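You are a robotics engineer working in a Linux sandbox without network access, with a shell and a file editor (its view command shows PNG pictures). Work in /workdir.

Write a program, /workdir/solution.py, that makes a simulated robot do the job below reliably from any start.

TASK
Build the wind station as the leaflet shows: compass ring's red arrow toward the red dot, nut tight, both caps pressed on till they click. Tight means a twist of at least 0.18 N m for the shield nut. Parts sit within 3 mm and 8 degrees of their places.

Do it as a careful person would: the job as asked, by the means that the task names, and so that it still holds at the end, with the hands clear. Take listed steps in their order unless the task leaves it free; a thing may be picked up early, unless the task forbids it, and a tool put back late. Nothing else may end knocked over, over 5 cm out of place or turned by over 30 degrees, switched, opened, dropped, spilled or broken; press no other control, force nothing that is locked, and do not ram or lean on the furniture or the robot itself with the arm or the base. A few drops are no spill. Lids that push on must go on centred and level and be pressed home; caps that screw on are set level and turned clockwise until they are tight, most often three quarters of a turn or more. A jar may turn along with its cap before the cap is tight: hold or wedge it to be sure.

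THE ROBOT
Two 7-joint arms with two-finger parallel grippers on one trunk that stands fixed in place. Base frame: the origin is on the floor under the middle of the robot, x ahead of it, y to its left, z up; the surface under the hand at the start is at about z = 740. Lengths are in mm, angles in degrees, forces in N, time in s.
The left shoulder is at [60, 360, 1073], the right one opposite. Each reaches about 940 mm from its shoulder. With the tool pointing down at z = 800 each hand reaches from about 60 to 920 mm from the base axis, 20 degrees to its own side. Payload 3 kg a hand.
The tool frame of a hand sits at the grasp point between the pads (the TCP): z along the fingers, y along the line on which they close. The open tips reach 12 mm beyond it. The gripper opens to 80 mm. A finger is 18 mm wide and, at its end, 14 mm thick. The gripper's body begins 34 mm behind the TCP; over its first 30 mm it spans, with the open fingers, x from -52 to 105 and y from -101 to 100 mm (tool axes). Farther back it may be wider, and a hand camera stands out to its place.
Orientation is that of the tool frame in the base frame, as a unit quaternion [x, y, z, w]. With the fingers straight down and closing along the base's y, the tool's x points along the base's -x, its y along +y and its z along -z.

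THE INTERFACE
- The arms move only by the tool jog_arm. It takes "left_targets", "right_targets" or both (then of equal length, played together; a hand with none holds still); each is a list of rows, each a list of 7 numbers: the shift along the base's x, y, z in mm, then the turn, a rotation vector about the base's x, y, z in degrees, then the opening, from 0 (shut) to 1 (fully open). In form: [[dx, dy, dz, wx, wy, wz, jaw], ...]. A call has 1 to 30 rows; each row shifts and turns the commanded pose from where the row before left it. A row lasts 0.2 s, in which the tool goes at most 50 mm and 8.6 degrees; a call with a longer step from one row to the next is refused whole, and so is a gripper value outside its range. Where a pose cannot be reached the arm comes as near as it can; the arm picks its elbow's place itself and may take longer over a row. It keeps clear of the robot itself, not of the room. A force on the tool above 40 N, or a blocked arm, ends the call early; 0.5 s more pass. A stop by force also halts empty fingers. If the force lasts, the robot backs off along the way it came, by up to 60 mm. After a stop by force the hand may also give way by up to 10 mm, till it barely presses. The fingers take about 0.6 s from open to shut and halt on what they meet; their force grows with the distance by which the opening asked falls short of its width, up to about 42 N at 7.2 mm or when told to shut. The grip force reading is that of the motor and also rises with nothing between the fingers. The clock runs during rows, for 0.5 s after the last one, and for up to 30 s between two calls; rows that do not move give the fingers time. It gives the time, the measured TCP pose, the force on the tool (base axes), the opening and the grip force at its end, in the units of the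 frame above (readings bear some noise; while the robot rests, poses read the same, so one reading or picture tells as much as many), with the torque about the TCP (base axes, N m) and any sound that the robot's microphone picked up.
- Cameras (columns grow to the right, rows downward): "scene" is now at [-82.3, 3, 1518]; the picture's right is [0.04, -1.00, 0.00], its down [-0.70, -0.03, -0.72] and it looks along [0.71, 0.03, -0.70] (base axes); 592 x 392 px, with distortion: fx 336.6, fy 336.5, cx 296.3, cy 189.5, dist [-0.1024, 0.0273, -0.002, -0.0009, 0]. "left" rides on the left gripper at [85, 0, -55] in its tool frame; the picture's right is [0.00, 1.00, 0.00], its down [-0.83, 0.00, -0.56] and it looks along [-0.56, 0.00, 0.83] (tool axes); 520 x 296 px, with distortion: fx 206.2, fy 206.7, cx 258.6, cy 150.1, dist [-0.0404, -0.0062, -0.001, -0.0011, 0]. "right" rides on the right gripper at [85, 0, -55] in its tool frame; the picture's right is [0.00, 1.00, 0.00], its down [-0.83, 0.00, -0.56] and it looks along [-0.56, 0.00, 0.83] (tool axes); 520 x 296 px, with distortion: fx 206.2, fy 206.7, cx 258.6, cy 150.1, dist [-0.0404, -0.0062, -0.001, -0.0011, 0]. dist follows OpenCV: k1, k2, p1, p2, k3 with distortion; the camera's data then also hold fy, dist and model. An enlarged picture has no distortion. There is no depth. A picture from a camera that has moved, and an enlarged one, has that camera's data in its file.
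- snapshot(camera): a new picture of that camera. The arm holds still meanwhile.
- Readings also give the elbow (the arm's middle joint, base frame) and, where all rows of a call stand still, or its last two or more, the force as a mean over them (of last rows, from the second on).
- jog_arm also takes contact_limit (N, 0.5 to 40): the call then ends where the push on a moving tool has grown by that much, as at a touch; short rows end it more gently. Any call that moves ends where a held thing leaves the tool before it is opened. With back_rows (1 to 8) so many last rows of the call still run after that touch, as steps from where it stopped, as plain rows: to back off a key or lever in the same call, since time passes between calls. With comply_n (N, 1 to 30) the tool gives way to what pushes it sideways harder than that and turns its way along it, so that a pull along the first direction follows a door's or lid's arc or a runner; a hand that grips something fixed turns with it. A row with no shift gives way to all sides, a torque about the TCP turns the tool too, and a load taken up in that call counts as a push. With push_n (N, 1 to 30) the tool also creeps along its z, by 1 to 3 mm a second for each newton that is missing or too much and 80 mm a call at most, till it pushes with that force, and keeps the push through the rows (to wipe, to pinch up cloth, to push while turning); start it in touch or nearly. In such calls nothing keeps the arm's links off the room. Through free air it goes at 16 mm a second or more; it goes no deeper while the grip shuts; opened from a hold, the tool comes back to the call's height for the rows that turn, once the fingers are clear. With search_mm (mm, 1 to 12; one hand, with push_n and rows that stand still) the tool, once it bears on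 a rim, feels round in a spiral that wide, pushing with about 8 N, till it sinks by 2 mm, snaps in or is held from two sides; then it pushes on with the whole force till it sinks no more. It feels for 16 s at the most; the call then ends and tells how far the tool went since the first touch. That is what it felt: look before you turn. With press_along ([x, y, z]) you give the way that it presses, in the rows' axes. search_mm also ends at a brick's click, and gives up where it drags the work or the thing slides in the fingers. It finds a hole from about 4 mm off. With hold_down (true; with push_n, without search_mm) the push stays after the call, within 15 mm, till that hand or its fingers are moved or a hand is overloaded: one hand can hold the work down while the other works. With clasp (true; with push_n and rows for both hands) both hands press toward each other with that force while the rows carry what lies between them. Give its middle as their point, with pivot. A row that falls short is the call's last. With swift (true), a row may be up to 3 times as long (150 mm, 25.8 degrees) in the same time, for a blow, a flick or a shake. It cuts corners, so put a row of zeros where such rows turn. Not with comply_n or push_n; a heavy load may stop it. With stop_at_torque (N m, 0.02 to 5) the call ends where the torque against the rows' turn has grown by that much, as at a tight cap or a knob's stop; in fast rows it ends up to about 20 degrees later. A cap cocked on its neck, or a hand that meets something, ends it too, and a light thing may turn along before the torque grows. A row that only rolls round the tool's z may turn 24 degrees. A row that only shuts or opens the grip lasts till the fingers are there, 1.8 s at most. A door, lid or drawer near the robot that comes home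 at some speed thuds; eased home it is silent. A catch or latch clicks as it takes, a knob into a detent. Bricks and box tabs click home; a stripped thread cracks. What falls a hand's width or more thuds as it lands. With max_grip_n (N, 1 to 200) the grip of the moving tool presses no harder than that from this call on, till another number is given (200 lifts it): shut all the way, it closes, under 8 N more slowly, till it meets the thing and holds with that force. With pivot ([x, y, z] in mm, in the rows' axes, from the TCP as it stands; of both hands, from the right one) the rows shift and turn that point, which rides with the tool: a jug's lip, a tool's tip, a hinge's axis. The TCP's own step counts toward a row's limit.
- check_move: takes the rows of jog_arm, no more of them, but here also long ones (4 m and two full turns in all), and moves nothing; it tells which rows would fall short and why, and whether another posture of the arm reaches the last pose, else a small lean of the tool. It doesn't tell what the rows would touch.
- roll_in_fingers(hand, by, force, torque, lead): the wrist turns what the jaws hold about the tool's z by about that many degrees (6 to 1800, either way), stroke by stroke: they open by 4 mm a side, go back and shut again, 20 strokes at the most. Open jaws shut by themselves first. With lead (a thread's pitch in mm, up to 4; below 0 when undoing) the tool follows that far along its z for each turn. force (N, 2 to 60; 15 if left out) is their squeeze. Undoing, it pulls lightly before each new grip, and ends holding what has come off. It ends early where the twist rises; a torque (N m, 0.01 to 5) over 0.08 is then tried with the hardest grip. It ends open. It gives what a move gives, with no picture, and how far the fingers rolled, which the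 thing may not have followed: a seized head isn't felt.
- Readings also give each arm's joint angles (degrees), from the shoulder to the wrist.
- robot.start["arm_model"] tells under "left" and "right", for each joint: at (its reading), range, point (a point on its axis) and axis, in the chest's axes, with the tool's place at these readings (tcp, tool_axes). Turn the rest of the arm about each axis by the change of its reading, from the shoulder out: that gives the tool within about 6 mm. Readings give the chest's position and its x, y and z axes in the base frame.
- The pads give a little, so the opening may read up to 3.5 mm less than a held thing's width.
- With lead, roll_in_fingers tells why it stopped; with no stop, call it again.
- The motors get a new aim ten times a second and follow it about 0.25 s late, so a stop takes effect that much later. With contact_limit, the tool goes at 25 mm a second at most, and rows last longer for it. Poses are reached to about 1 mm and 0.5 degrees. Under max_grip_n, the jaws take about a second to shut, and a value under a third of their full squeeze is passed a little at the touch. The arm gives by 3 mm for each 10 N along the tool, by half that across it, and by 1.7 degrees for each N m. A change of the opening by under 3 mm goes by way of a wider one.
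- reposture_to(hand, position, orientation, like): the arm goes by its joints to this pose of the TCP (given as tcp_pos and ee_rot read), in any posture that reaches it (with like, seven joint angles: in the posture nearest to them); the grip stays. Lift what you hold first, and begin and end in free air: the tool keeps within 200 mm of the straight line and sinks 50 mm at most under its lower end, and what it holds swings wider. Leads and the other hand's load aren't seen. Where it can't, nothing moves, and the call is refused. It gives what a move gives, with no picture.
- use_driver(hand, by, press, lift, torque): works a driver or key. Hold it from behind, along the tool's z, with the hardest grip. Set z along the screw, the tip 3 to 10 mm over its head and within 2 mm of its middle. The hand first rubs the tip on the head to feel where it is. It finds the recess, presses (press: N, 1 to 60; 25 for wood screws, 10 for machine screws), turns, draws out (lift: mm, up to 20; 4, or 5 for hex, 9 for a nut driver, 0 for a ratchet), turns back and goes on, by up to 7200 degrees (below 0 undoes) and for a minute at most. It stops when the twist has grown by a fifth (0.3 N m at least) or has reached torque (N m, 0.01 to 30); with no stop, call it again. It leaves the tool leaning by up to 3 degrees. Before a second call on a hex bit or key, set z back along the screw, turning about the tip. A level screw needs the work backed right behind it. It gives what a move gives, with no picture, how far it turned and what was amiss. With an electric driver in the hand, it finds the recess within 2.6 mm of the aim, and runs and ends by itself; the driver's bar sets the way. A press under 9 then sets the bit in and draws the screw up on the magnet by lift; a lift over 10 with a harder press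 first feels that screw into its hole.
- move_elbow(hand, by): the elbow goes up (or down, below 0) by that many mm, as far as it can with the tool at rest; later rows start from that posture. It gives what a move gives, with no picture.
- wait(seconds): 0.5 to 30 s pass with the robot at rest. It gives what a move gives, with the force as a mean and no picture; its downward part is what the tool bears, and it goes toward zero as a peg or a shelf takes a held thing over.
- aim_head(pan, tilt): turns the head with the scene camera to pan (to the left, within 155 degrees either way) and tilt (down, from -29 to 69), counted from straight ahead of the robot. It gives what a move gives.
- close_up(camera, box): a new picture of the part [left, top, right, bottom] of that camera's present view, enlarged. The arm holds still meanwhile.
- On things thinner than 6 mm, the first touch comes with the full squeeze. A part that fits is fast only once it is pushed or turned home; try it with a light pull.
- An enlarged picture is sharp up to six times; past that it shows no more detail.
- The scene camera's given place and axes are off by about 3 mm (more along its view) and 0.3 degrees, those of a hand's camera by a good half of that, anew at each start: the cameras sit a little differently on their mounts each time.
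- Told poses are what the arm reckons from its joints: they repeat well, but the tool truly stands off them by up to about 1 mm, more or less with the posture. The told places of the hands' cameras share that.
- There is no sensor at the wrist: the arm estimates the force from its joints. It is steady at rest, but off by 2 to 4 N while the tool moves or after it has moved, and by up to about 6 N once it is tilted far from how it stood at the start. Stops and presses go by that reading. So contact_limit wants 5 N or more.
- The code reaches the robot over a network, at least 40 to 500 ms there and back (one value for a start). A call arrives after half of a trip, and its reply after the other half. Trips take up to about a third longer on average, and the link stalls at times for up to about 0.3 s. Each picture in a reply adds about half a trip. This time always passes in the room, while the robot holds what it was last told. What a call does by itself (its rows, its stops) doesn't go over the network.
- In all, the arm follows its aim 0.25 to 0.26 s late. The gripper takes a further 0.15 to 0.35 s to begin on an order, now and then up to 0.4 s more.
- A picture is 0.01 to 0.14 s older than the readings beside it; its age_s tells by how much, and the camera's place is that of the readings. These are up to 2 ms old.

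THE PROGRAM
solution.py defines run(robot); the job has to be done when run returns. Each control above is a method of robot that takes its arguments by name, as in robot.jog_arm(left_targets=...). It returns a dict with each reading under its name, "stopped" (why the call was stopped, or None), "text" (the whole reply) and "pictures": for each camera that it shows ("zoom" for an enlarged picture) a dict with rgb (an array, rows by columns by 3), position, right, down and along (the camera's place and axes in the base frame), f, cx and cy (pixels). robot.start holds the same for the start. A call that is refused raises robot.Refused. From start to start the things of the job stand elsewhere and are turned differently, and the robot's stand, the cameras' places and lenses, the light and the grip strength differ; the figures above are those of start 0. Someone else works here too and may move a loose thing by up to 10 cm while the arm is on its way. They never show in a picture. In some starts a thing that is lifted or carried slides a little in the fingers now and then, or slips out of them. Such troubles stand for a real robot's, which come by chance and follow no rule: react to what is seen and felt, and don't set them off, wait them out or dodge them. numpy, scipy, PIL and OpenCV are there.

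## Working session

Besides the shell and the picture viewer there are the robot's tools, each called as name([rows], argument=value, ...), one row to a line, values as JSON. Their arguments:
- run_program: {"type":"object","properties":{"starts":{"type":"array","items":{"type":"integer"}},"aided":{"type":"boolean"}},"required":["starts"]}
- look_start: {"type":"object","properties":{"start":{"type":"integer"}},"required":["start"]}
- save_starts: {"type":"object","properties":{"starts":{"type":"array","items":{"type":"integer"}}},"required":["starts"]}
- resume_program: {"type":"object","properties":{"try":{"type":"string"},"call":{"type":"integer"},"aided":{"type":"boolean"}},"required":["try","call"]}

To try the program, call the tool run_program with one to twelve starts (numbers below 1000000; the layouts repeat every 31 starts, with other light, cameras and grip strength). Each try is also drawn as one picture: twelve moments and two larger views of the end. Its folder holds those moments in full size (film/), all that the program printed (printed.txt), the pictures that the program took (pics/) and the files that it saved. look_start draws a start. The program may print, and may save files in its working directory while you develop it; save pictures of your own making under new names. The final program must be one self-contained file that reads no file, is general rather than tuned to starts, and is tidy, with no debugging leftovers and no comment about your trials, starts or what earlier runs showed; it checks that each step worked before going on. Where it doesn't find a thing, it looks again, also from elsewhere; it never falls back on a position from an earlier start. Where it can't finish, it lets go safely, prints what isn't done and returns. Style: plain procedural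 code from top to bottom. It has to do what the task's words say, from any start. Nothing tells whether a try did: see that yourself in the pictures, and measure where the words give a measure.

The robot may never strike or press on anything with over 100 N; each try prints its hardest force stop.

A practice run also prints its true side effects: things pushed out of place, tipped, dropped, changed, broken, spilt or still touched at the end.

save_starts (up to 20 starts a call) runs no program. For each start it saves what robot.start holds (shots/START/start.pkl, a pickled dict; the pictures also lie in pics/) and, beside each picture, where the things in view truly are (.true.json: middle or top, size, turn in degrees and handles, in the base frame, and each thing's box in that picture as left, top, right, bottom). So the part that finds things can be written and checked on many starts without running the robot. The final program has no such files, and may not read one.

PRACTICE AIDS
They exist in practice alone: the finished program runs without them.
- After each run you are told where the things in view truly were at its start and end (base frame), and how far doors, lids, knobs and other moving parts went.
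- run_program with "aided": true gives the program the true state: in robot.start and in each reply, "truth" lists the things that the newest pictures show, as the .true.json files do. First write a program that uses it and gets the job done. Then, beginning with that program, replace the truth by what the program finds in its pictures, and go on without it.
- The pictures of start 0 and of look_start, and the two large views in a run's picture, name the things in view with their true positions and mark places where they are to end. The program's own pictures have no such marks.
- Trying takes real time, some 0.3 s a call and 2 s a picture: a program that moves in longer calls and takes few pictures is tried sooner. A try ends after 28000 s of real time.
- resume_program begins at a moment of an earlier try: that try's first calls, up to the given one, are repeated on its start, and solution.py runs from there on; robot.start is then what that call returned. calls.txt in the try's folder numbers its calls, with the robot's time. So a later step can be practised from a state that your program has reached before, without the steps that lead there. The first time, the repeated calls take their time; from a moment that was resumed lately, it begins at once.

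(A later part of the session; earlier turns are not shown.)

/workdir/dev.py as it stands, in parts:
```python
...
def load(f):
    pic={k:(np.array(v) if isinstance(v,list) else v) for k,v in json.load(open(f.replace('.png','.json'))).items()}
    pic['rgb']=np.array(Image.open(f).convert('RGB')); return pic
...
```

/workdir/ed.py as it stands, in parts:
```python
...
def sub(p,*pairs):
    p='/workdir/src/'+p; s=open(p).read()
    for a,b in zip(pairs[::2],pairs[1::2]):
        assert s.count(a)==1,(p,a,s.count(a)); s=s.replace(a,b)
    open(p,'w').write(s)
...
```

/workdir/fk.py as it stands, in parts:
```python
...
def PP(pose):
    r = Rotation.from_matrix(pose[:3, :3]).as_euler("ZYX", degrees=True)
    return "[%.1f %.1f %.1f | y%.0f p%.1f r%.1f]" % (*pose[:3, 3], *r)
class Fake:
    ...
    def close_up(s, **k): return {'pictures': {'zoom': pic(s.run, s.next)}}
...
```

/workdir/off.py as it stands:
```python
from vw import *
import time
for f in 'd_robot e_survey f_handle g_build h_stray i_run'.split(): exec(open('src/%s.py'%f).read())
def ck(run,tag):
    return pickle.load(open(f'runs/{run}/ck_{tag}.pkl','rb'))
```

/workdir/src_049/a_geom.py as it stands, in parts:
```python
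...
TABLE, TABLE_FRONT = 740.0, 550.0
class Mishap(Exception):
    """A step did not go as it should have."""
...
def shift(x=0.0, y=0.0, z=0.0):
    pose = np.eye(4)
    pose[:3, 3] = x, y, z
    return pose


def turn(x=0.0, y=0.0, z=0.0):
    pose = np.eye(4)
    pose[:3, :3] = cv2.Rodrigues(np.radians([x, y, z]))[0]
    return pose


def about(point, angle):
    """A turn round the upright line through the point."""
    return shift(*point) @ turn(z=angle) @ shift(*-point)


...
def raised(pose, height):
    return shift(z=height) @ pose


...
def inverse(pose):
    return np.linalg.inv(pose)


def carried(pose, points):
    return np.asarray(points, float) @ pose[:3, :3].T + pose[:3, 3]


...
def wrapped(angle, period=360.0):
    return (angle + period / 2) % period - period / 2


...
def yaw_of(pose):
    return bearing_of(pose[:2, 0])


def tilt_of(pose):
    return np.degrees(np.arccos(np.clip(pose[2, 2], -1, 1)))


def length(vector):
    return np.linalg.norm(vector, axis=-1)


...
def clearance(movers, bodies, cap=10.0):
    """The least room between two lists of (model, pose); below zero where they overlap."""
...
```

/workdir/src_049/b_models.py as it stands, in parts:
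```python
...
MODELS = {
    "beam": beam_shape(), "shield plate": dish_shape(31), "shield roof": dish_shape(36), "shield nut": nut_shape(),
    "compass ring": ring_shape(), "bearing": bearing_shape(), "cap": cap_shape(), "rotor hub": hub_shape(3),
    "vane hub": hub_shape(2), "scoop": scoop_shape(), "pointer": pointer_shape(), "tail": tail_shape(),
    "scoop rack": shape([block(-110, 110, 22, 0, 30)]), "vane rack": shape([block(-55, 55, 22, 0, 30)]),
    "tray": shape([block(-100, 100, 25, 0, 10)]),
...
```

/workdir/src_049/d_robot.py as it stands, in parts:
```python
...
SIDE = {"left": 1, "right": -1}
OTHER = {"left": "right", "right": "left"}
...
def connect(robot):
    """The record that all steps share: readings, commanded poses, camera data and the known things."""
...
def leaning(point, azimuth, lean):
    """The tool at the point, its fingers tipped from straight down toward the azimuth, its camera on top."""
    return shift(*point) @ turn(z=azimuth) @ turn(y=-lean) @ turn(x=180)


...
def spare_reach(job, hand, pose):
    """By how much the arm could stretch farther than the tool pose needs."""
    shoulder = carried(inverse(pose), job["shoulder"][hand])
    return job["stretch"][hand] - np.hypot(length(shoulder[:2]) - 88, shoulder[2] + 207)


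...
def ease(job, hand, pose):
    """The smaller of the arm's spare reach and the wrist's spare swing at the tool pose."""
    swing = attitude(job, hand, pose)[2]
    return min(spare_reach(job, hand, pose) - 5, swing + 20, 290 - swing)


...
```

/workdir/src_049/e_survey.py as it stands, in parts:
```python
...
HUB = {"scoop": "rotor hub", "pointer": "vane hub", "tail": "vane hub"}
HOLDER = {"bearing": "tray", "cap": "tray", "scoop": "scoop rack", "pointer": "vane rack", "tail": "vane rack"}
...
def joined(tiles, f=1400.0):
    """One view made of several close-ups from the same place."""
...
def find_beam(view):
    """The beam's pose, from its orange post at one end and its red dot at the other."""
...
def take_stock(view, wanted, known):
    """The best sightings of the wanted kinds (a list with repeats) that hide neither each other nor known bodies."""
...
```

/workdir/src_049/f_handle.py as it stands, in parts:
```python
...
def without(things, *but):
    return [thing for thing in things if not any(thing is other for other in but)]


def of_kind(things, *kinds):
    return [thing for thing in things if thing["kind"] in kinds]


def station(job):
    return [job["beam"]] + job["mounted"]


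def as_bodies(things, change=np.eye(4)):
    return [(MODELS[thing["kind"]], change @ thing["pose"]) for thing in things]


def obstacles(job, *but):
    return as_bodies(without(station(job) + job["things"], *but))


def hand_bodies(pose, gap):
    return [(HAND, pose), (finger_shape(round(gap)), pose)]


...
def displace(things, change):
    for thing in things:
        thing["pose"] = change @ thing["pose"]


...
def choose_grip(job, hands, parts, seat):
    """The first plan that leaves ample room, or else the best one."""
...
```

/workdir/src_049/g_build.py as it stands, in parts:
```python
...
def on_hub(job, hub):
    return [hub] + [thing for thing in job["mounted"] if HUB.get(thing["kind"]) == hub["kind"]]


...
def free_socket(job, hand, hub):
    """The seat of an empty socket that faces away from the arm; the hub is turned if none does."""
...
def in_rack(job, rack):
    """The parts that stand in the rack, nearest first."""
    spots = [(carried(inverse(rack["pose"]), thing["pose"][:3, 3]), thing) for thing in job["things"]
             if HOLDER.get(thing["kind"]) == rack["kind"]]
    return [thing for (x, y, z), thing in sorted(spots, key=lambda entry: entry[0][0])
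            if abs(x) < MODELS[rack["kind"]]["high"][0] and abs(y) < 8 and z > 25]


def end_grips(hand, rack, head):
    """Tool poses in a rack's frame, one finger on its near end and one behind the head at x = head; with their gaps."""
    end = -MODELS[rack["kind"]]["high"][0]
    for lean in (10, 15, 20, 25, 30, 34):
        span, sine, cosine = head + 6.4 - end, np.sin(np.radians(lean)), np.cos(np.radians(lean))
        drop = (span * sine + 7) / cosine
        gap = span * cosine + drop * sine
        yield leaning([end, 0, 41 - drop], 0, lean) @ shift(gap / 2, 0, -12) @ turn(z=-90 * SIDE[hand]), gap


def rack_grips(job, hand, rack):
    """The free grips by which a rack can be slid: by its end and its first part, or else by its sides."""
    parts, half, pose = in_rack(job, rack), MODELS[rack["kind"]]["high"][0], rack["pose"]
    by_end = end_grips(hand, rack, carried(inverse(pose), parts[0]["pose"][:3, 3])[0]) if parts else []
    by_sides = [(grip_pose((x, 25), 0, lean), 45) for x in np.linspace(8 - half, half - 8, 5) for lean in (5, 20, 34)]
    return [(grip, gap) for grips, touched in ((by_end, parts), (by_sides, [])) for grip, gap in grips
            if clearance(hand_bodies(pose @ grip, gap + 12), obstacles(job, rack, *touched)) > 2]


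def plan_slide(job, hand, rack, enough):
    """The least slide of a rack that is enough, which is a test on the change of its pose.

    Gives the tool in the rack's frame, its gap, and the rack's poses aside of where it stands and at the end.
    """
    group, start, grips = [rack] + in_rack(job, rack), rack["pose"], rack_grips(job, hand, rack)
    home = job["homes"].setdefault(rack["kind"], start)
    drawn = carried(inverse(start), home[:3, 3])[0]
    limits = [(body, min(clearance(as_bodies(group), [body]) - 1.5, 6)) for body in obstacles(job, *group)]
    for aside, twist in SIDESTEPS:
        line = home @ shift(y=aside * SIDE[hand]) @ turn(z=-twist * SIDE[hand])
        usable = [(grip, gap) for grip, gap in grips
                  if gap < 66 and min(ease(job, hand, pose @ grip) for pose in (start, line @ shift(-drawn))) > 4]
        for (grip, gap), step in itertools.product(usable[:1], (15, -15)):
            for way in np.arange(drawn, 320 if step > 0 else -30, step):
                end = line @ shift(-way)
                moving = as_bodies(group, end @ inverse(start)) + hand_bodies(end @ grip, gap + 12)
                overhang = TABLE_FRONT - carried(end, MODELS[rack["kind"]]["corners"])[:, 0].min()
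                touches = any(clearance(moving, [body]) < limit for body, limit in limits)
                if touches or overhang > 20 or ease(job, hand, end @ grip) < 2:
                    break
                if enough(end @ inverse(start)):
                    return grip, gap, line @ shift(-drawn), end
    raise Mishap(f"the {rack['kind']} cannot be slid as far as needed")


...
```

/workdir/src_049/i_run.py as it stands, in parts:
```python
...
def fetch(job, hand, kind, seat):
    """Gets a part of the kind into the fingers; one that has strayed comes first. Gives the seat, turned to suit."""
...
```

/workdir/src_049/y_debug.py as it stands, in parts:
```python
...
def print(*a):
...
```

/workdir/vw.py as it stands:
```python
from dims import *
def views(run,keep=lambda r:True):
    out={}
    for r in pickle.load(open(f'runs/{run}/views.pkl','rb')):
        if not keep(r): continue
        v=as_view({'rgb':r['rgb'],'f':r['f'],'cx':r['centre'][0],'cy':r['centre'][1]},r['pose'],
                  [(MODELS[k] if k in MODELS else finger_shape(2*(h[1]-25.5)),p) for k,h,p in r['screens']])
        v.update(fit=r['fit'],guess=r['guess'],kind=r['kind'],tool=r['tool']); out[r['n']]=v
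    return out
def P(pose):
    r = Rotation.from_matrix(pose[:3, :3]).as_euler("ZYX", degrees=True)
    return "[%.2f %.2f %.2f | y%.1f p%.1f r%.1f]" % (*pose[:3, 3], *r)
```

```bash
cd /workdir && cat > d60.py <<'E'
from fk import *
run='050_start77066'; R=Fake(run,77066); job=connect(R)
def scene(ns):
    tiles=[]
    for n in ns:
        R.next=n; tiles.append(close_up(job,'scene',[[700,0,740]],140))
    return joined(tiles)
view=scene(range(13,19))
beam,s=find_beam(view); print('beam',PP(beam),s)
known=[(MODELS['beam'],beam)]
h=take_stock(view,['scoop rack','tray'],known); h+=take_stock(view,['vane rack'],known+as_bodies(h))
p=take_stock(view,['tail','pointer'],known)
for t in h+p: print(t['kind'],PP(t['pose']))
for r in ('033_start155','034_start186'):
    j=ck(r,'20')
    print(r,[(t['kind'],PP(t['pose'])) for t in j['things']])
    rack,=of_kind(j['things'],'vane rack')
    for grip,gap in rack_grips(j,'right',rack):
        print('  ',PP(grip),round(180-tilt_of(grip)),round(gap),'ease',round(ease(j,'right',rack['pose']@grip),1),'reach',round(spare_reach(j,'right',rack['pose']@grip),1))
E
python3 d60.py; grep -n "def find_base" -A28 src/h_stray.py; cat rr2.py | head -40
```

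```text
beam [819.5 -34.4 740.0 | y-90 p0.0 r0.0] 0.6825584449475597
tray [616.6 -14.9 740.0 | y82 p0.0 r0.0]
scoop rack [771.8 290.1 740.0 | y12 p0.0 r0.0]
vane rack [933.0 -269.0 740.0 | y164 p0.0 r0.0]
tail [962.0 -277.3 770.3 | y-104 p2.7 r0.0]
pointer [904.9 -261.2 770.3 | y-106 p2.7 r0.0]
033_start155 [('tail', '[973.6 -274.0 770.3 | y-104 p2.7 r-0.0]'), ('pointer', '[916.4 -257.7 770.3 | y-106 p2.7 r-0.0]'), ('tray', '[626.0 -10.7 740.0 | y82 p0.0 r0.0]'), ('scoop rack', '[754.3 290.5 740.0 | y12 p0.0 r0.0]'), ('vane rack', '[944.2 -265.2 740.0 | y-16 p0.0 r0.0]')]
   [-40.2 0.0 42.9 | y-90 p0.0 r-170.0] 10 34 ease -24.6 reach -19.6
   [-40.9 0.0 41.2 | y-90 p-0.0 r-165.0] 15 36 ease -11.2 reach -6.2
   [-41.6 0.0 39.3 | y-90 p0.0 r-160.0] 20 37 ease 0.8 reach 5.8
   [-42.3 0.0 37.3 | y-90 p-0.0 r-155.0] 25 39 ease 11.1 reach 16.1
   [4.7 0.0 34.2 | y0 p-5.0 r180.0] 5 45 ease -81.1 reach -76.1
   [2.2 0.0 35.2 | y0 p-20.0 r180.0] 20 45 ease -39.4 reach -34.4
   [-0.4 0.0 35.4 | y0 p-34.0 r180.0] 34 45 ease -12.3 reach -7.3
034_start186 [('tail', '[968.6 -274.4 770.3 | y-105 p2.7 r0.0]'), ('pointer', '[910.8 -258.0 770.3 | y-106 p2.7 r0.0]'), ('tray', '[622.1 -10.8 740.0 | y81 p0.0 r0.0]'), ('scoop rack', '[753.3 292.9 740.0 | y12 p0.0 r0.0]'), ('vane rack', '[939.0 -265.4 740.0 | y-16 p0.0 r0.0]')]
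   [-40.4 0.0 43.0 | y-90 p0.0 r-170.0] 10 34 ease -19.4 reach -14.4
   [-41.1 0.0 41.3 | y-90 p-0.0 r-165.0] 15 35 ease -6.0 reach -1.0
   [-41.8 0.0 39.4 | y-90 p0.0 r-160.0] 20 37 ease 5.9 reach 10.9
   [-42.5 0.0 37.3 | y-90 p-0.0 r-155.0] 25 39 ease 16.2 reach 21.2
   [-43.1 0.0 35.0 | y-90 p0.0 r-150.0] 30 41 ease 24.8 reach 29.8
   [4.7 0.0 34.2 | y0 p-5.0 r180.0] 5 45 ease -76.0 reach -71.0
   [2.2 0.0 35.2 | y0 p-20.0 r180.0] 20 45 ease -34.4 reach -29.4
   [-0.4 0.0 35.4 | y0 p-34.0 r180.0] 34 45 ease -7.4 reach -2.4
327:def find_base(job, view):
328-    """Finds the beam in the head camera's view; if it is new or has moved, measures it with a hand's camera."""
329-    old, pose, support = job["beam"] and job["beam"]["pose"], None, 0
330-    if job["beam"]:
331-        pose, support = search(MODELS["beam"], [old @ turn(z=angle) for angle in (0, -2, 2, -4, 4)],
332-                               dict(view, screens=as_bodies(job["mounted"])), 15, (4, 4, 0, 0, 0, 1))
333-        if support > 0.35 and length(step_between(old, pose) * [1, 1, 0, 0, 0, 2.4]) < 4:
334-            return
335-    if support <= 0.35:
336-        pose, support = find_beam(view)
337-    if support < 0.25:
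338-        raise Mishap("the base is not in sight")
339-    if job["beam"]:
340-        displace(job["mounted"], pose @ inverse(old))
341-    job["beam"] = {"kind": "beam", "pose": pose}
342-    view["pose"] = measure_beam(job) @ view["pose"]
343-    job["fix"]["scene"] = inverse(job["mount"]["scene"]) @ view["pose"]
344-
345-
346-def find_hub(job, hub):
347-    """Finds how a hub is turned, however far it has swung."""
348-    hand, axis, group = "left" if hub["kind"] == "rotor hub" else "right", hub["pose"][:3, 3], on_hub(job, hub)
349-    view = look_down(job, hand, axis - [70, 0, 0], axis + [0, 0, 20], 90)
350-    pose, _ = search(assembly(as_bodies(group)), [hub["pose"] @ turn(z=angle) for angle in range(0, 360, 2)], view, 4,
351-                     (2, 2, 0, 0, 0, 5), tries=8)
352-    displace(group, pose @ inverse(hub["pose"]))
353-    follow(job, hand, group, 3, (1, 1, 0, 0, 0, 5), range(-6, 7, 3))
354-
355-
from off import *
import glob, os
for run in ['036_start43','036_start49','036_start44','036_start47']:
    for tag, hand, kind in (('22','left','scoop rack'),('23','right','vane rack')):
        job = ck(run, tag); job = job.get('job', job)
        for rack in of_kind(job['things'], kind):
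            way = carried(inverse(rack["pose"]), job["homes"].get(kind, rack["pose"])[:3, 3])[0]
            if way <= 20: continue
            end, head = rack["pose"] @ shift(way), 30 - MODELS[kind]["high"][0]
            grip, gap = max(end_grips(hand, rack, head), key=lambda option: min(ease(job, hand, end @ option[0]), 6))
            tools = [rack["pose"] @ shift(x, 0, z) @ grip for x in np.linspace(0, way, 12) for z in (0, 35)]
            bodies=[body for tool in tools for body in hand_bodies(tool, gap + 12)]
            for hub in of_kind(job["mounted"], *HUB.values()):
                t=time.time()
                arms, axis = on_hub(job, hub), hub["pose"][:3, 3]
                print(run, kind, hub['kind'], [round(float(clearance(bodies, as_bodies(arms, about(axis, a)), 6)),1) for a in range(-60,61,10)], round(time.time()-t,1))
```

```bash
cd /workdir && sed -n 60,177p src/a_geom.py; cat > d61.py <<'E'
from fk import *
j=ck('033_start155','20')
print('beam',PP(j['beam']['pose']))
for t in j['mounted']: print(t['kind'],PP(t['pose']))
hub,=of_kind(j['mounted'],'vane hub')
for dx,dy,by in ((0,0,0),(3,2,-2),(-10,0,-2),(-10,0,-8),(0,4,-4)):
    import copy
    job=copy.deepcopy(j)
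    rack,=of_kind(job['things'],'vane rack')
    displace([rack]+in_rack(job,rack),shift(dx,dy)); displace(station(job),shift(0,by))
    parts=in_rack(job,rack); pose=rack['pose']
    print(dx,dy,by)
    for grip,gap in end_grips('right', rack, carried(inverse(pose), parts[0]["pose"][:3, 3])[0]):
        cs=sorted((round(float(clearance([b],as_bodies([t]))),1),t['kind'],i) for t in without(station(job)+job['things'],rack,*parts) for i,b in enumerate(hand_bodies(pose@grip,gap+12)))
        print('   ',round(180-tilt_of(grip)),'ease',round(ease(job,'right',pose@grip),1),cs[:3])
E
python3 d61.py
```

```text
def carried(pose, points):
    return np.asarray(points, float) @ pose[:3, :3].T + pose[:3, 3]


def nudged(pose, step):
    """The pose shifted by step[:3] and turned about its own origin by step[3:], both in base axes."""
    moved = turn(*step[3:]) @ pose
    moved[:3, 3] = pose[:3, 3] + step[:3]
    return moved


def step_between(start, end):
    spin = Rotation.from_matrix(end[:3, :3] @ start[:3, :3].T).as_rotvec(degrees=True)
    return np.r_[end[:3, 3] - start[:3, 3], spin]


def wrapped(angle, period=360.0):
    return (angle + period / 2) % period - period / 2


def bearing_of(vector):
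    return np.degrees(np.arctan2(vector[1], vector[0]))


def yaw_of(pose):
    return bearing_of(pose[:2, 0])


def tilt_of(pose):
    return np.degrees(np.arccos(np.clip(pose[2, 2], -1, 1)))


def length(vector):
    return np.linalg.norm(vector, axis=-1)


# ---------------------------------------------------------------- shapes

def circle(radius, z, sides=40):
    angle = np.arange(sides) * 2 * np.pi / sides
    return np.c_[radius * np.cos(angle), radius * np.sin(angle), np.full(sides, float(z))]


def lathe(*profile):
    return np.vstack([circle(radius, z) for radius, z in profile])


def oblong(x0, x1, half, z):
    return np.array([[x0, -half, z], [x1, -half, z], [x1, half, z], [x0, half, z]], float)


def square(half, z, x=0.0):
    return oblong(x - half, x + half, half, z)


def block(x0, x1, half, z0, z1):
    return np.vstack([oblong(x0, x1, half, z0), oblong(x0, x1, half, z1)])


def shape(solids, marks=()):
    """A model from the corners of convex solids and from closed lines that are drawn on them."""
    corners, edges, sides, planes = [], [], [], []
    for points in solids:
        hull = ConvexHull(points)
        first = sum(map(len, corners))
        for face, (triangle, neighbours) in enumerate(zip(hull.simplices, hull.neighbors)):
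            for k, other in enumerate(neighbours):
                normals = hull.equations[[face, other], :3]
                if face < other and normals[0] @ normals[1] < 0.99999:
                    edges.append(first + np.delete(triangle, k))
                    sides.append(normals)
        corners.append(points)
        planes.append(np.unique(hull.equations.round(5), axis=0))
    for points in marks:
        index = sum(map(len, corners)) + np.arange(len(points))
        edges += list(np.c_[index, np.roll(index, 1)])
        sides += [np.zeros((2, 3))] * len(points)
        corners.append(points)
    corners, edges, sides = np.vstack(corners), np.array(edges), np.array(sides)
    skin = np.vstack([np.linspace(start, end, int(length(end - start) / 5) + 2) for start, end in corners[edges]])
    middle = (corners.min(0) + corners.max(0)) / 2
    return {"corners": corners, "edges": edges, "sides": sides, "planes": planes, "solids": solids, "marks": marks,
            "sharp": (sides[:, 0] * sides[:, 1]).sum(1) < 0.8, "low": corners.min(0), "high": corners.max(0),
            "middle": middle, "radius": length(corners - middle).max(),
            "skin": skin[np.unique((skin / 3).round(), axis=0, return_index=True)[1]]}


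def assembly(bodies):
    """One model of several (model, pose) pairs, in the frame of the first."""
    back = inverse(bodies[0][1])
    return shape(*([carried(back @ pose, points) for model, pose in bodies for points in model[key]]
                   for key in ("solids", "marks")))


def lowest(bodies):
    return min(carried(pose, model["corners"])[:, 2].min() for model, pose in bodies)


def distance_to(model, points, cap):
    """How far the nearest of the points, given in the model's frame, stays outside it; cap at the most."""
    near = points[((points > model["low"] - cap) & (points < model["high"] + cap)).all(1)]
    if len(near) == 0:
        return cap
    return min((near @ planes[:, :3].T + planes[:, 3]).max(1).min(initial=cap) for planes in model["planes"])


def clearance(movers, bodies, cap=10.0):
    """The least room between two lists of (model, pose); below zero where they overlap."""
    for mover, place in movers:
        for model, pose in bodies:
            apart = length(carried(place, mover["middle"]) - carried(pose, model["middle"]))
            if apart < mover["radius"] + model["radius"] + cap:
                relative = inverse(pose) @ place
                cap = min(cap, distance_to(model, carried(relative, mover["skin"]), max(cap, 0)),
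                          distance_to(mover, carried(inverse(relative), model["skin"]), max(cap, 0)))
    return cap
beam [829.7 -33.6 739.0 | y-90 p0.0 r0.0]
shield plate [829.7 -33.6 764.0 | y-0 p0.0 r0.0]
shield plate [829.7 -33.6 782.0 | y-0 p0.0 r0.0]
shield plate [829.7 -33.6 800.0 | y-15 p0.0 r0.0]
shield roof [829.7 -33.6 818.0 | y15 p0.0 r0.0]
shield nut [829.7 -33.6 841.2 | y30 p0.0 r0.0]
compass ring [829.4 -168.6 777.0 | y180 p0.0 r0.0]
bearing [829.4 -168.6 805.0 | y-45 p0.0 r0.0]
bearing [829.9 101.4 805.0 | y-0 p0.0 r0.0]
rotor hub [829.9 101.4 812.0 | y-128 p0.0 r0.0]
vane hub [829.5 -168.3 812.0 | y-165 p0.0 r0.0]
cap [829.4 -168.6 837.0 | y60 p0.0 r0.0]
cap [829.9 101.4 837.0 | y15 p0.0 r0.0]
scoop [814.1 81.4 829.9 | y-128 p0.0 r0.0]
scoop [820.4 125.1 829.9 | y112 p0.0 r0.0]
scoop [855.1 97.8 829.9 | y-8 p0.0 r0.0]
0 0 0
    10 ease -24.6 [(10.0, 'beam', 0), (10.0, 'beam', 1), (10.0, 'bearing', 0)]
    15 ease -11.2 [(8.0, 'vane hub', 0), (10.0, 'beam', 0), (10.0, 'beam', 1)]
    20 ease 0.8 [(7.1, 'vane hub', 0), (7.2, 'cap', 0), (10.0, 'beam', 0)]
    25 ease 11.1 [(2.1, 'cap', 0), (4.3, 'vane hub', 0), (8.0, 'beam', 0)]
    30 ease 19.7 [(1.4, 'cap', 0), (2.8, 'beam', 0), (2.8, 'vane hub', 0)]
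    34 ease 25.3 [(-0.5, 'beam', 0), (1.4, 'cap', 0), (2.8, 'vane hub', 0)]
3 2 -2
    10 ease -27.9 [(9.8, 'vane hub', 0), (10.0, 'beam', 0), (10.0, 'beam', 1)]
    15 ease -14.4 [(5.3, 'vane hub', 0), (9.8, 'compass ring', 0), (10.0, 'beam', 0)]
    20 ease -2.4 [(3.2, 'vane hub', 0), (7.4, 'cap', 0), (8.3, 'compass ring', 0)]
    25 ease 7.9 [(0.2, 'cap', 0), (1.2, 'vane hub', 0), (5.5, 'beam', 0)]
    30 ease 16.5 [(-3.3, 'cap', 0), (-1.1, 'beam', 0), (0.6, 'vane hub', 0)]
    34 ease 22.1 [(-3.5, 'beam', 0), (-3.3, 'cap', 0), (-1.9, 'vane hub', 0)]
-10 0 -2
    10 ease -14.8 [(10.0, 'beam', 0), (10.0, 'beam', 1), (10.0, 'bearing', 0)]
    15 ease -1.4 [(10.0, 'beam', 0), (10.0, 'beam', 1), (10.0, 'bearing', 0)]
    20 ease 10.5 [(5.6, 'cap', 0), (8.9, 'beam', 0), (9.4, 'vane hub', 0)]
    25 ease 20.8 [(2.2, 'cap', 0), (5.7, 'vane hub', 0), (8.5, 'beam', 0)]
    30 ease 29.3 [(0.8, 'beam', 0), (2.2, 'cap', 0), (4.2, 'vane hub', 0)]
    34 ease 34.8 [(-2.3, 'beam', 0), (-1.7, 'vane hub', 0), (2.2, 'cap', 0)]
-10 0 -8
    10 ease -14.8 [(5.4, 'vane hub', 0), (10.0, 'beam', 0), (10.0, 'beam', 1)]
    15 ease -1.4 [(5.7, 'vane hub', 0), (9.9, 'cap', 0), (10.0, 'beam', 0)]
    20 ease 10.5 [(3.8, 'vane hub', 0), (4.0, 'cap', 0), (7.5, 'beam', 0)]
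    25 ease 20.8 [(-2.2, 'cap', 0), (2.1, 'vane hub', 0), (3.3, 'beam', 0)]
    30 ease 29.3 [(-3.6, 'cap', 0), (-1.9, 'beam', 0), (1.0, 'vane hub', 0)]
    34 ease 34.8 [(-5.9, 'beam', 0), (-3.6, 'cap', 0), (-2.2, 'vane hub', 0)]
0 4 -4
    10 ease -25.2 [(6.9, 'vane hub', 0), (10.0, 'beam', 0), (10.0, 'beam', 1)]
    15 ease -11.8 [(2.5, 'vane hub', 0), (8.6, 'compass ring', 0), (10.0, 'beam', 0)]
    20 ease 0.2 [(0.5, 'vane hub', 0), (5.3, 'compass ring', 0), (5.9, 'cap', 0)]
    25 ease 10.5 [(-4.2, 'cap', 0), (-1.4, 'vane hub', 0), (2.3, 'beam', 0)]
    30 ease 19.1 [(-6.3, 'cap', 0), (-1.9, 'beam', 0), (-1.6, 'vane hub', 0)]
    34 ease 24.6 [(-6.7, 'beam', 0), (-6.3, 'cap', 0), (-4.5, 'vane hub', 0)]
```

```bash
cd /workdir && cat > mc.py <<'E'
"""Monte Carlo of the rack planning: python3 mc.py N [wild]"""
import sys, copy, json
import off
from off import *
base = ck('049_start13001', '17')
def layout(s):
    T = json.load(open(f'shots/{s}/pics/000_scene.true.json'))
    T = T if isinstance(T, list) else T.get('things', T)
    out = {}
    for name, kind in (('wind scoop', 'scoop'), ('vane pointer', 'pointer'), ('vane tail', 'tail')):
        for t in T:
            if t['name'] == name:
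                R = turn(z=t['yaw']) @ turn(y=2.7)
                o = np.array(t['centre']) - carried(R, MODELS[kind]['middle'])
                out.setdefault(HOLDER[kind], []).append((o[:2], t['yaw']))
    return {k: (np.mean([o for o, _ in v], 0), v[0][1] + (90 if k == 'vane rack' else -90)) for k, v in out.items()}
L = [layout(s) for s in range(31)]
def make(lay, rng, err):
    job = copy.deepcopy(base); job['homes'] = {}
    want = shift(830 + rng.normal(-1, 1.5), -30 - abs(rng.normal(0, 5)), 740) @ turn(z=-90 + rng.normal(0, .5))
    displace(station(job), want @ inverse(job['beam']['pose']))
    job['things'] = of_kind(job['things'], 'tray')
    job['err'] = {}
    for k, (xy, yaw) in lay.items():
        e = job['err'][k] = shift(rng.normal(2, 5) * err, rng.normal(0, 2) * err)
        P = e @ shift(*xy, TABLE) @ turn(z=yaw + rng.normal(0, .7))
        job['things'].append({'kind': k, 'pose': P, 'doubted': False})
        for kind, x, a in ((('pointer', -30, -90), ('tail', 30, -90)) if k == 'vane rack' else [('scoop', x, 90) for x in (-75, 0, 75)]):
            job['things'].append({'kind': kind, 'pose': P @ shift(x, 0, 30.3) @ turn(z=a) @ turn(y=2.7), 'doubted': False})
    return job
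LOG = []
def slide(job, hand, rack, enough):
    grip, gap, beside, end = plan_slide(job, hand, rack, enough)
    group = [rack] + in_rack(job, rack)
    true = inverse(job['err'].pop(rack['kind'], np.eye(4))) @ rack['pose']
    room = min(clearance(hand_bodies(raised(true @ grip, z), gap + 12), obstacles(job, *group)) for z in (0, 20, 40))
    side = abs((grip[:3, 1])[1]) > 0.7
    LOG.append((rack['kind'][0], 'side' if side else 'end', round(180 - tilt_of(grip)), round(np.degrees(np.arcsin(abs(grip[1, 2])))), round(float(length((end - rack['pose'])[:2, 3]))), 'room', round(float(room)), 'ease', round(float(ease(job, hand, true @ grip)))))
    displace(group, shift(*RNG.normal(0, 3, 2)) @ end @ turn(z=RNG.normal(0, 2)) @ inverse(rack['pose']))
def pk(job, hand, parts, seat):
    plan = choose_grip(job, [hand, OTHER[hand]], parts, seat)
    job['things'] = without(job['things'], plan['part']); job['mounted'].append({'kind': plan['part']['kind'], 'pose': seat})
    return seat
def th(job, hand, hub, yaw, within):
    by = wrapped(yaw - yaw_of(hub['pose']))
    if abs(by) >= within: displace(on_hub(job, hub), about(hub['pose'][:3, 3], by))
def stray(*a): raise Mishap('stray needed')
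off.slide_rack, off.pick, off.turn_hub, off.take_stray = slide, pk, th, stray
def trial(lay, rng, err=1):
    job = make(lay, rng, err); LOG.clear(); bad = []
    for hand, kinds in (('left', ['scoop'] * 3), ('right', ['tail', 'pointer'])):
        try:
            for kind in kinds:
                hub, = of_kind(job['mounted'], HUB[kind])
                fetch(job, hand, kind, free_socket(job, hand, hub))
        except Mishap as m: bad.append(str(m))
    return job, bad
if __name__ == '__main__':
    N = int(sys.argv[1]); fails = 0; n = 0
    if len(sys.argv) > 2 and sys.argv[2] == 'show':
        for s, l in enumerate(L): print(s, {k: (v[0].round().tolist(), v[1]) for k, v in l.items()})
    starts = eval(sys.argv[2]) if len(sys.argv) > 2 and sys.argv[2] != 'show' else range(31)
    for s in starts:
        for i in range(N):
            RNG = np.random.default_rng(s * 1000 + i); t = time.time()
            job, bad = trial(L[s], RNG); n += 1; fails += bool(bad)
            if bad or any(l[6] < 2 or l[8] < -2 for l in LOG) or i == 0: print(s, i, bad, ' | '.join(' '.join(map(str, l)) for l in LOG), round(time.time() - t), flush=True)
    print('fails', fails, 'of', n)
E
python3 mc.py 0 show; (OMP_NUM_THREADS=1 timeout 500 python3 mc.py 8 "range(0,16)" > /tmp/a.txt &  OMP_NUM_THREADS=1 timeout 500 python3 mc.py 8 "range(16,31)" > /tmp/b.txt; wait); cat /tmp/a.txt /tmp/b.txt | cut -c1-190
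```

```text
Traceback (most recent call last):
  File "/workdir/mc.py", line 17, in <module>
    L = [layout(s) for s in range(31)]
         ~~~~~~^^^
  File "/workdir/mc.py", line 7, in layout
    T = json.load(open(f'shots/{s}/pics/000_scene.true.json'))
                  ~~~~^^^^^^^^^^^^^^^^^^^^^^^^^^^^^^^^^^^^^^^
FileNotFoundError: [Errno 2] No such file or directory: 'shots/12/pics/000_scene.true.json'
Traceback (most recent call last):
  File "/workdir/mc.py", line 17, in <module>
    L = [layout(s) for s in range(31)]
         ~~~~~~^^^
  File "/workdir/mc.py", line 7, in layout
    T = json.load(open(f'shots/{s}/pics/000_scene.true.json'))
                  ~~~~^^^^^^^^^^^^^^^^^^^^^^^^^^^^^^^^^^^^^^^
FileNotFoundError: [Errno 2] No such file or directory: 'shots/12/pics/000_scene.true.json'
Traceback (most recent call last):
  File "/workdir/mc.py", line 17, in <module>
    L = [layout(s) for s in range(31)]
         ~~~~~~^^^
  File "/workdir/mc.py", line 7, in layout
    T = json.load(open(f'shots/{s}/pics/000_scene.true.json'))
                  ~~~~^^^^^^^^^^^^^^^^^^^^^^^^^^^^^^^^^^^^^^^
FileNotFoundError: [Errno 2] No such file or directory: 'shots/12/pics/000_scene.true.json'
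```

```bash
cd /workdir && ls shots | sort -n | awk '{printf "%s(%d) ", $1, $1%31}'; head -c 500 shots/77066/pics/000_scene.true.json
```

```text
0(0) 1(1) 2(2) 3(3) 4(4) 5(5) 6(6) 7(7) 8(8) 9(9) 10(10) 11(11) 31(0) 38(7) 62(0) 69(7) 100(7) 131(7) 301(22) 412(9) 523(27) 634(14) 745(1) 1023(0) 2048(2) 3104(4) 4035(5) 5028(6) 6021(7) 7014(8) 8008(10) 9032(11) 10025(12) 11023(18) 12017(20) 77066(0) {"time_s": 0.0, "things": [{"name": "spindle bearing", "centre": [636.0, 63.0, 753.0], "size": [22.0, 21.0, 7.0], "yaw": -98.0, "tilt": 0, "foot_top_z": [750.0, 757.0]}, {"name": "spindle bearing", "centre": [629.0, 14.0, 753.0], "size": [22.0, 21.0, 7.0], "yaw": -98.0, "tilt": 0, "foot_top_z": [750.0, 757.0]}, {"name": "rotor hub", "centre": [624.0, 155.0, 752.0], "size": [58.0, 67.0, 24.0], "yaw": -76.0, "tilt": 0, "foot_top_z": [740.0, 764.0], "box": [257, 197, 274, 214]}, {"name": "wind scoo
```

save_starts(starts=[12,13,14,15,16,17,18,19,20,21,22,23,24,25,26,27,28,29,30])

```text
shots/12: start.pkl, pics/000_scene.true.json, pics/000_right.true.json, pics/000_left.true.json
shots/13: start.pkl, pics/000_scene.true.json, pics/000_right.true.json, pics/000_left.true.json
shots/14: start.pkl, pics/000_scene.true.json, pics/000_right.true.json, pics/000_left.true.json
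shots/15: start.pkl, pics/000_scene.true.json, pics/000_right.true.json, pics/000_left.true.json
shots/16: start.pkl, pics/000_scene.true.json, pics/000_right.true.json, pics/000_left.true.json
shots/17: start.pkl, pics/000_scene.true.json, pics/000_right.true.json, pics/000_left.true.json
shots/18: start.pkl, pics/000_scene.true.json, pics/000_right.true.json, pics/000_left.true.json
shots/19: start.pkl, pics/000_scene.true.json, pics/000_right.true.json, pics/000_left.true.json
shots/20: start.pkl, pics/000_scene.true.json, pics/000_right.true.json, pics/000_left.true.json
shots/21: start.pkl, pics/000_scene.true.json, pics/000_right.true.json, pics/000_left.true.json
shots/22: start.pkl, pics/000_scene.true.json, pics/000_right.true.json, pics/000_left.true.json
shots/23: start.pkl, pics/000_scene.true.json, pics/000_right.true.json, pics/000_left.true.json
shots/24: start.pkl, pics/000_scene.true.json, pics/000_right.true.json, pics/000_left.true.json
shots/25: start.pkl, pics/000_scene.true.json, pics/000_right.true.json, pics/000_left.true.json
shots/26: start.pkl, pics/000_scene.true.json, pics/000_right.true.json, pics/000_left.true.json
shots/27: start.pkl, pics/000_scene.true.json, pics/000_right.true.json, pics/000_left.true.json
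shots/28: start.pkl, pics/000_scene.true.json, pics/000_right.true.json, pics/000_left.true.json
shots/29: start.pkl, pics/000_scene.true.json, pics/000_right.true.json, pics/000_left.true.json
shots/30: start.pkl, pics/000_scene.true.json, pics/000_right.true.json, pics/000_left.true.json
```

```bash
cd /workdir && python3 mc.py 0 show | sed "s/'scoop rack': //; s/'vane rack': //; s/\.0//g" | paste - - ; (OMP_NUM_THREADS=1 timeout 500 python3 mc.py 8 "range(0,16)" > /tmp/a.txt &  OMP_NUM_THREADS=1 timeout 500 python3 mc.py 8 "range(16,31)" > /tmp/b.txt; wait); cat /tmp/a.txt /tmp/b.txt | cut -c1-190
```

```text
0 {([782, 297], 12), ([942, -265], -16)}	1 {([730, 272], -7), ([885, -320], 31)}
2 {([711, 267], 15), ([934, -351], -3)}	3 {([831, 293], 3), ([877, -259], -11)}
4 {([784, 256], -10), ([888, -360], 11)}	5 {([800, 311], -29), ([879, -349], 37)}
6 {([723, 299], -34), ([881, -261], 10)}	7 {([868, 310], 28), ([866, -285], -2)}
8 {([845, 296], 12), ([827, -369], 23)}	9 {([715, 284], 11), ([863, -272], 32)}
10 {([787, 306], 10), ([852, -295], 0)}	11 {([749, 252], 11), ([803, -382], 21)}
12 {([897, 246], 33), ([794, -357], -7)}	13 {([885, 315], 29), ([860, -248], 2)}
14 {([773, 272], 13), ([874, -278], 3)}	15 {([831, 250], 18), ([844, -362], -23)}
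16 {([796, 275], 14), ([843, -315], -34)}	17 {([825, 321], 19), ([889, -278], -11)}
18 {([868, 237], 29), ([846, -310], 29)}	19 {([705, 278], -26), ([859, -364], 2)}
20 {([725, 273], 28), ([855, -273], 2)}	21 {([851, 264], 4), ([820, -390], 29)}
22 {([707, 242], 2), ([919, -348], 10)}	23 {([705, 250], -14), ([905, -365], 1)}
24 {([789, 286], 27), ([862, -334], 30)}	25 {([746, 270], 1), ([794, -358], 7)}
26 {([821, 296], -38), ([880, -370], 19)}	27 {([774, 281], 24), ([850, -276], 23)}
28 {([712, 292], -18), ([903, -307], 32)}	29 {([826, 305], -17), ([791, -382], -3)}
30 {([843, 289], 3), ([816, -362], 8)}	fails 0 of 0
0 0 ['the vane rack cannot be slid as far as needed'] s end 10 0 30 room 10 ease 130 0
0 1 ['the vane rack cannot be slid as far as needed'] s end 10 0 30 room 10 ease 130 0
0 2 ['the vane rack cannot be slid as far as needed'] s end 10 0 15 room 10 ease 130 0
0 3 ['the vane rack cannot be slid as far as needed'] s end 10 0 30 room 10 ease 129 0
0 4 ['the vane rack cannot be slid as far as needed'] s end 10 0 45 room 10 ease 129 0
0 6 ['the vane rack cannot be slid as far as needed'] s end 10 0 30 room 10 ease 130 0
0 7 ['the vane rack cannot be slid as far as needed'] s end 10 0 30 room 10 ease 129 0
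1 0 [] v end 10 0 45 room 10 ease 35 0
2 0 [] v end 20 0 135 room 10 ease 24 0
3 0 [] s end 10 0 75 room 10 ease 119 | v end 10 0 76 room 10 ease 43 | v end 10 0 120 room 10 ease 116 0
4 0 [] s end 10 0 30 room 10 ease 108 | v end 10 0 75 room 10 ease 41 0
5 0 [] v end 10 0 15 room 10 ease 36 0
6 0 [] v end 10 0 60 room 10 ease 43 0
7 0 [] s end 10 0 150 room 10 ease 89 | v end 10 0 60 room 10 ease 59 0
8 0 [] s end 10 0 90 room 10 ease 125 0
9 0 [] v end 10 0 30 room 10 ease 55 0
10 0 [] s end 10 0 45 room 10 ease 126 | v end 10 0 45 room 10 ease 74 0
11 0 []  0
12 0 [] s end 10 0 184 room 6 ease 41 | s end 10 0 63 room 10 ease 154 0
13 0 [] s end 10 0 165 room 10 ease 71 | v end 10 0 135 room 7 ease 61 0
14 0 [] s end 10 0 30 room 10 ease 133 | v end 10 0 75 room 10 ease 51 0
15 0 [] s end 10 0 90 room 10 ease 125 | v end 10 0 45 room 10 ease 78 0
fails 7 of 128
16 0 [] s end 10 0 60 room 10 ease 133 | v end 10 0 75 room 10 ease 70 0
17 0 [] s end 10 0 75 room 10 ease 136 | v end 10 0 90 room 10 ease 34 0
18 0 [] s end 10 0 137 room 10 ease 73 | s end 10 0 76 room 10 ease 154 1
19 0 [] v end 10 0 45 room 10 ease 71 0
20 0 [] v end 10 0 45 room 10 ease 70 0
21 0 [] s end 10 0 105 room 10 ease 120 0
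22 0 [] v end 10 0 90 room 10 ease 10 0
23 0 [] s end 10 0 30 room 10 ease 106 | v end 10 0 90 room 10 ease 26 0
24 0 [] s end 10 0 45 room 10 ease 146 0
25 0 []  0
26 0 [] v end 10 0 45 room 10 ease 45 0
27 0 [] s end 10 0 30 room 10 ease 145 | v end 10 0 30 room 10 ease 72 0
28 0 [] v end 10 0 45 room 10 ease 16 0
29 0 [] s end 10 0 45 room 10 ease 95 0
30 0 [] s end 10 0 90 room 10 ease 120 0
fails 0 of 120
```

```bash
cd /workdir && cat > mcw.py <<'E'
import mc, sys
from mc import *
a, b = int(sys.argv[1]), int(sys.argv[2]); fails = low = n = 0
for i in range(a, b):
    rng = mc.RNG = np.random.default_rng(i)
    lay = {'scoop rack': (np.array([rng.uniform(700, 910), rng.uniform(235, 325)]), rng.uniform(-38, 38)), 'vane rack': (np.array([rng.uniform(790, 950), rng.uniform(-390, -245)]), rng.uniform(-38, 38))}
    job = make(lay, np.random.default_rng(i), 0)
    if clearance(as_bodies(of_kind(job['things'], 'scoop rack', 'vane rack')), as_bodies([job['beam']]), 20) < 12: continue
    job, bad = trial(lay, rng); n += 1; fails += bool(bad); risky = any(l[6] < 1 or l[8] < -4 for l in LOG); low += risky
    if bad or risky: print(i, [(v[0].round().tolist(), round(v[1])) for v in lay.values()], bad, ' | '.join(' '.join(map(str, l)) for l in LOG), flush=True)
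print('fails', fails, 'low', low, 'of', n)
E
(OMP_NUM_THREADS=1 python3 mcw.py 0 150 > /tmp/a.txt & OMP_NUM_THREADS=1 python3 mcw.py 150 300 > /tmp/b.txt; wait); tail -qn1 /tmp/a.txt /tmp/b.txt
python3 - <<'E'
from ed import *
sub('g_build.py','''def end_grips(hand, rack, head):
    """Tool poses in a rack's frame, one finger on its near end and one behind the head at x = head; with their gaps."""
    end = -MODELS[rack["kind"]]["high"][0]
    for lean in (10, 15, 20, 25, 30, 34):
''','''def end_grips(hand, rack, head):
    """Tool poses in a rack's frame, one finger on its near end and one behind the head at x = head; with their gaps.

    The hand leans back to reach farther, and rolls outward to keep clear of the station.
    """
    end = -MODELS[rack["kind"]]["high"][0]
    for roll, lean in itertools.product((0, 8, 16), (10, 15, 20, 25, 30, 34)):
''','''        yield leaning([end, 0, 41 - drop], 0, lean) @ shift(gap / 2, 0, -12) @ turn(z=-90 * SIDE[hand]), gap
''','''        near_tip = shift(z=38) @ turn(x=-roll * SIDE[hand]) @ leaning([end, 0, 3 - drop], 0, lean)
        yield near_tip @ shift(gap / 2, 0, -12) @ turn(z=-90 * SIDE[hand]), gap
''','''    by_end = end_grips(hand, rack, carried(inverse(pose), parts[0]["pose"][:3, 3])[0]) if parts else []
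''','''    by_end = list(end_grips(hand, rack, carried(inverse(pose), parts[0]["pose"][:3, 3])[0])) if parts else []
''','''    return [(grip, gap) for grips, touched in ((by_end, parts), (by_sides, [])) for grip, gap in grips
            if clearance(hand_bodies(pose @ grip, gap + 12), obstacles(job, rack, *touched)) > 2]
''','''    for grips, touched in ((by_end, parts), (by_sides, [])):
        bodies = obstacles(job, rack, *touched)
        rooms = [min(clearance(hand_bodies(pose @ grip, gap + 12), bodies), ease(job, hand, pose @ grip) / 1.5, 8)
                 for grip, gap in grips]
        yield from (grips[index] for index in np.argsort(np.negative(rooms), kind="stable") if rooms[index] > 2)
''','''rack["pose"], rack_grips(job, hand, rack)''','''rack["pose"], list(rack_grips(job, hand, rack))''',
'''The free grips by which a rack can be slid: by its end and its first part, or else by its sides.''',
'''The grips by which a rack can be slid, the freest first: by its end and its first part, or else by its sides.''')
E
(OMP_NUM_THREADS=1 python3 mcw.py 0 150 > /tmp/a.txt & OMP_NUM_THREADS=1 python3 mcw.py 150 300 > /tmp/b.txt; wait); cat /tmp/a.txt /tmp/b.txt | cut -c1-200; python3 mc.py 30 "[0]"
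```

```text
fails 5 low 2 of 145
fails 8 low 0 of 143
103 [([766.0, 255.0], -24), ([928.0, -266.0], -30)] ['the vane rack cannot be slid as far as needed'] 
fails 1 low 0 of 145
165 [([797.0, 287.0], 21), ([941.0, -265.0], -29)] ['the vane rack cannot be slid as far as needed'] s end 10 0 60 room 10 ease 141
217 [([880.0, 300.0], 18), ([895.0, -340.0], 31)] ['stray needed'] s end 10 0 150 room 10 ease 86 | v end 10 0 30 room 10 ease 25
220 [([887.0, 251.0], 30), ([937.0, -342.0], 20)] ['stray needed'] s end 10 0 167 room 10 ease 56 | s end 10 0 62 room 10 ease 149 | v end 25 0 105 room 10 ease 26
222 [([779.0, 298.0], 17), ([929.0, -260.0], -32)] ['the vane rack cannot be slid as far as needed'] s end 10 0 30 room 10 ease 134
237 [([800.0, 243.0], -22), ([916.0, -270.0], -32)] ['the vane rack cannot be slid as far as needed'] s end 10 0 30 room 10 ease 95
247 [([859.0, 302.0], 8), ([882.0, -328.0], -13)] ['stray needed'] s end 10 0 105 room 10 ease 115 | v end 10 0 75 room 10 ease 44
fails 6 low 0 of 143
0 0 [] s end 10 0 30 room 10 ease 130 | v end 29 14 152 room 10 ease 26 | v end 10 0 106 room 10 ease 122 0
fails 0 of 30
```

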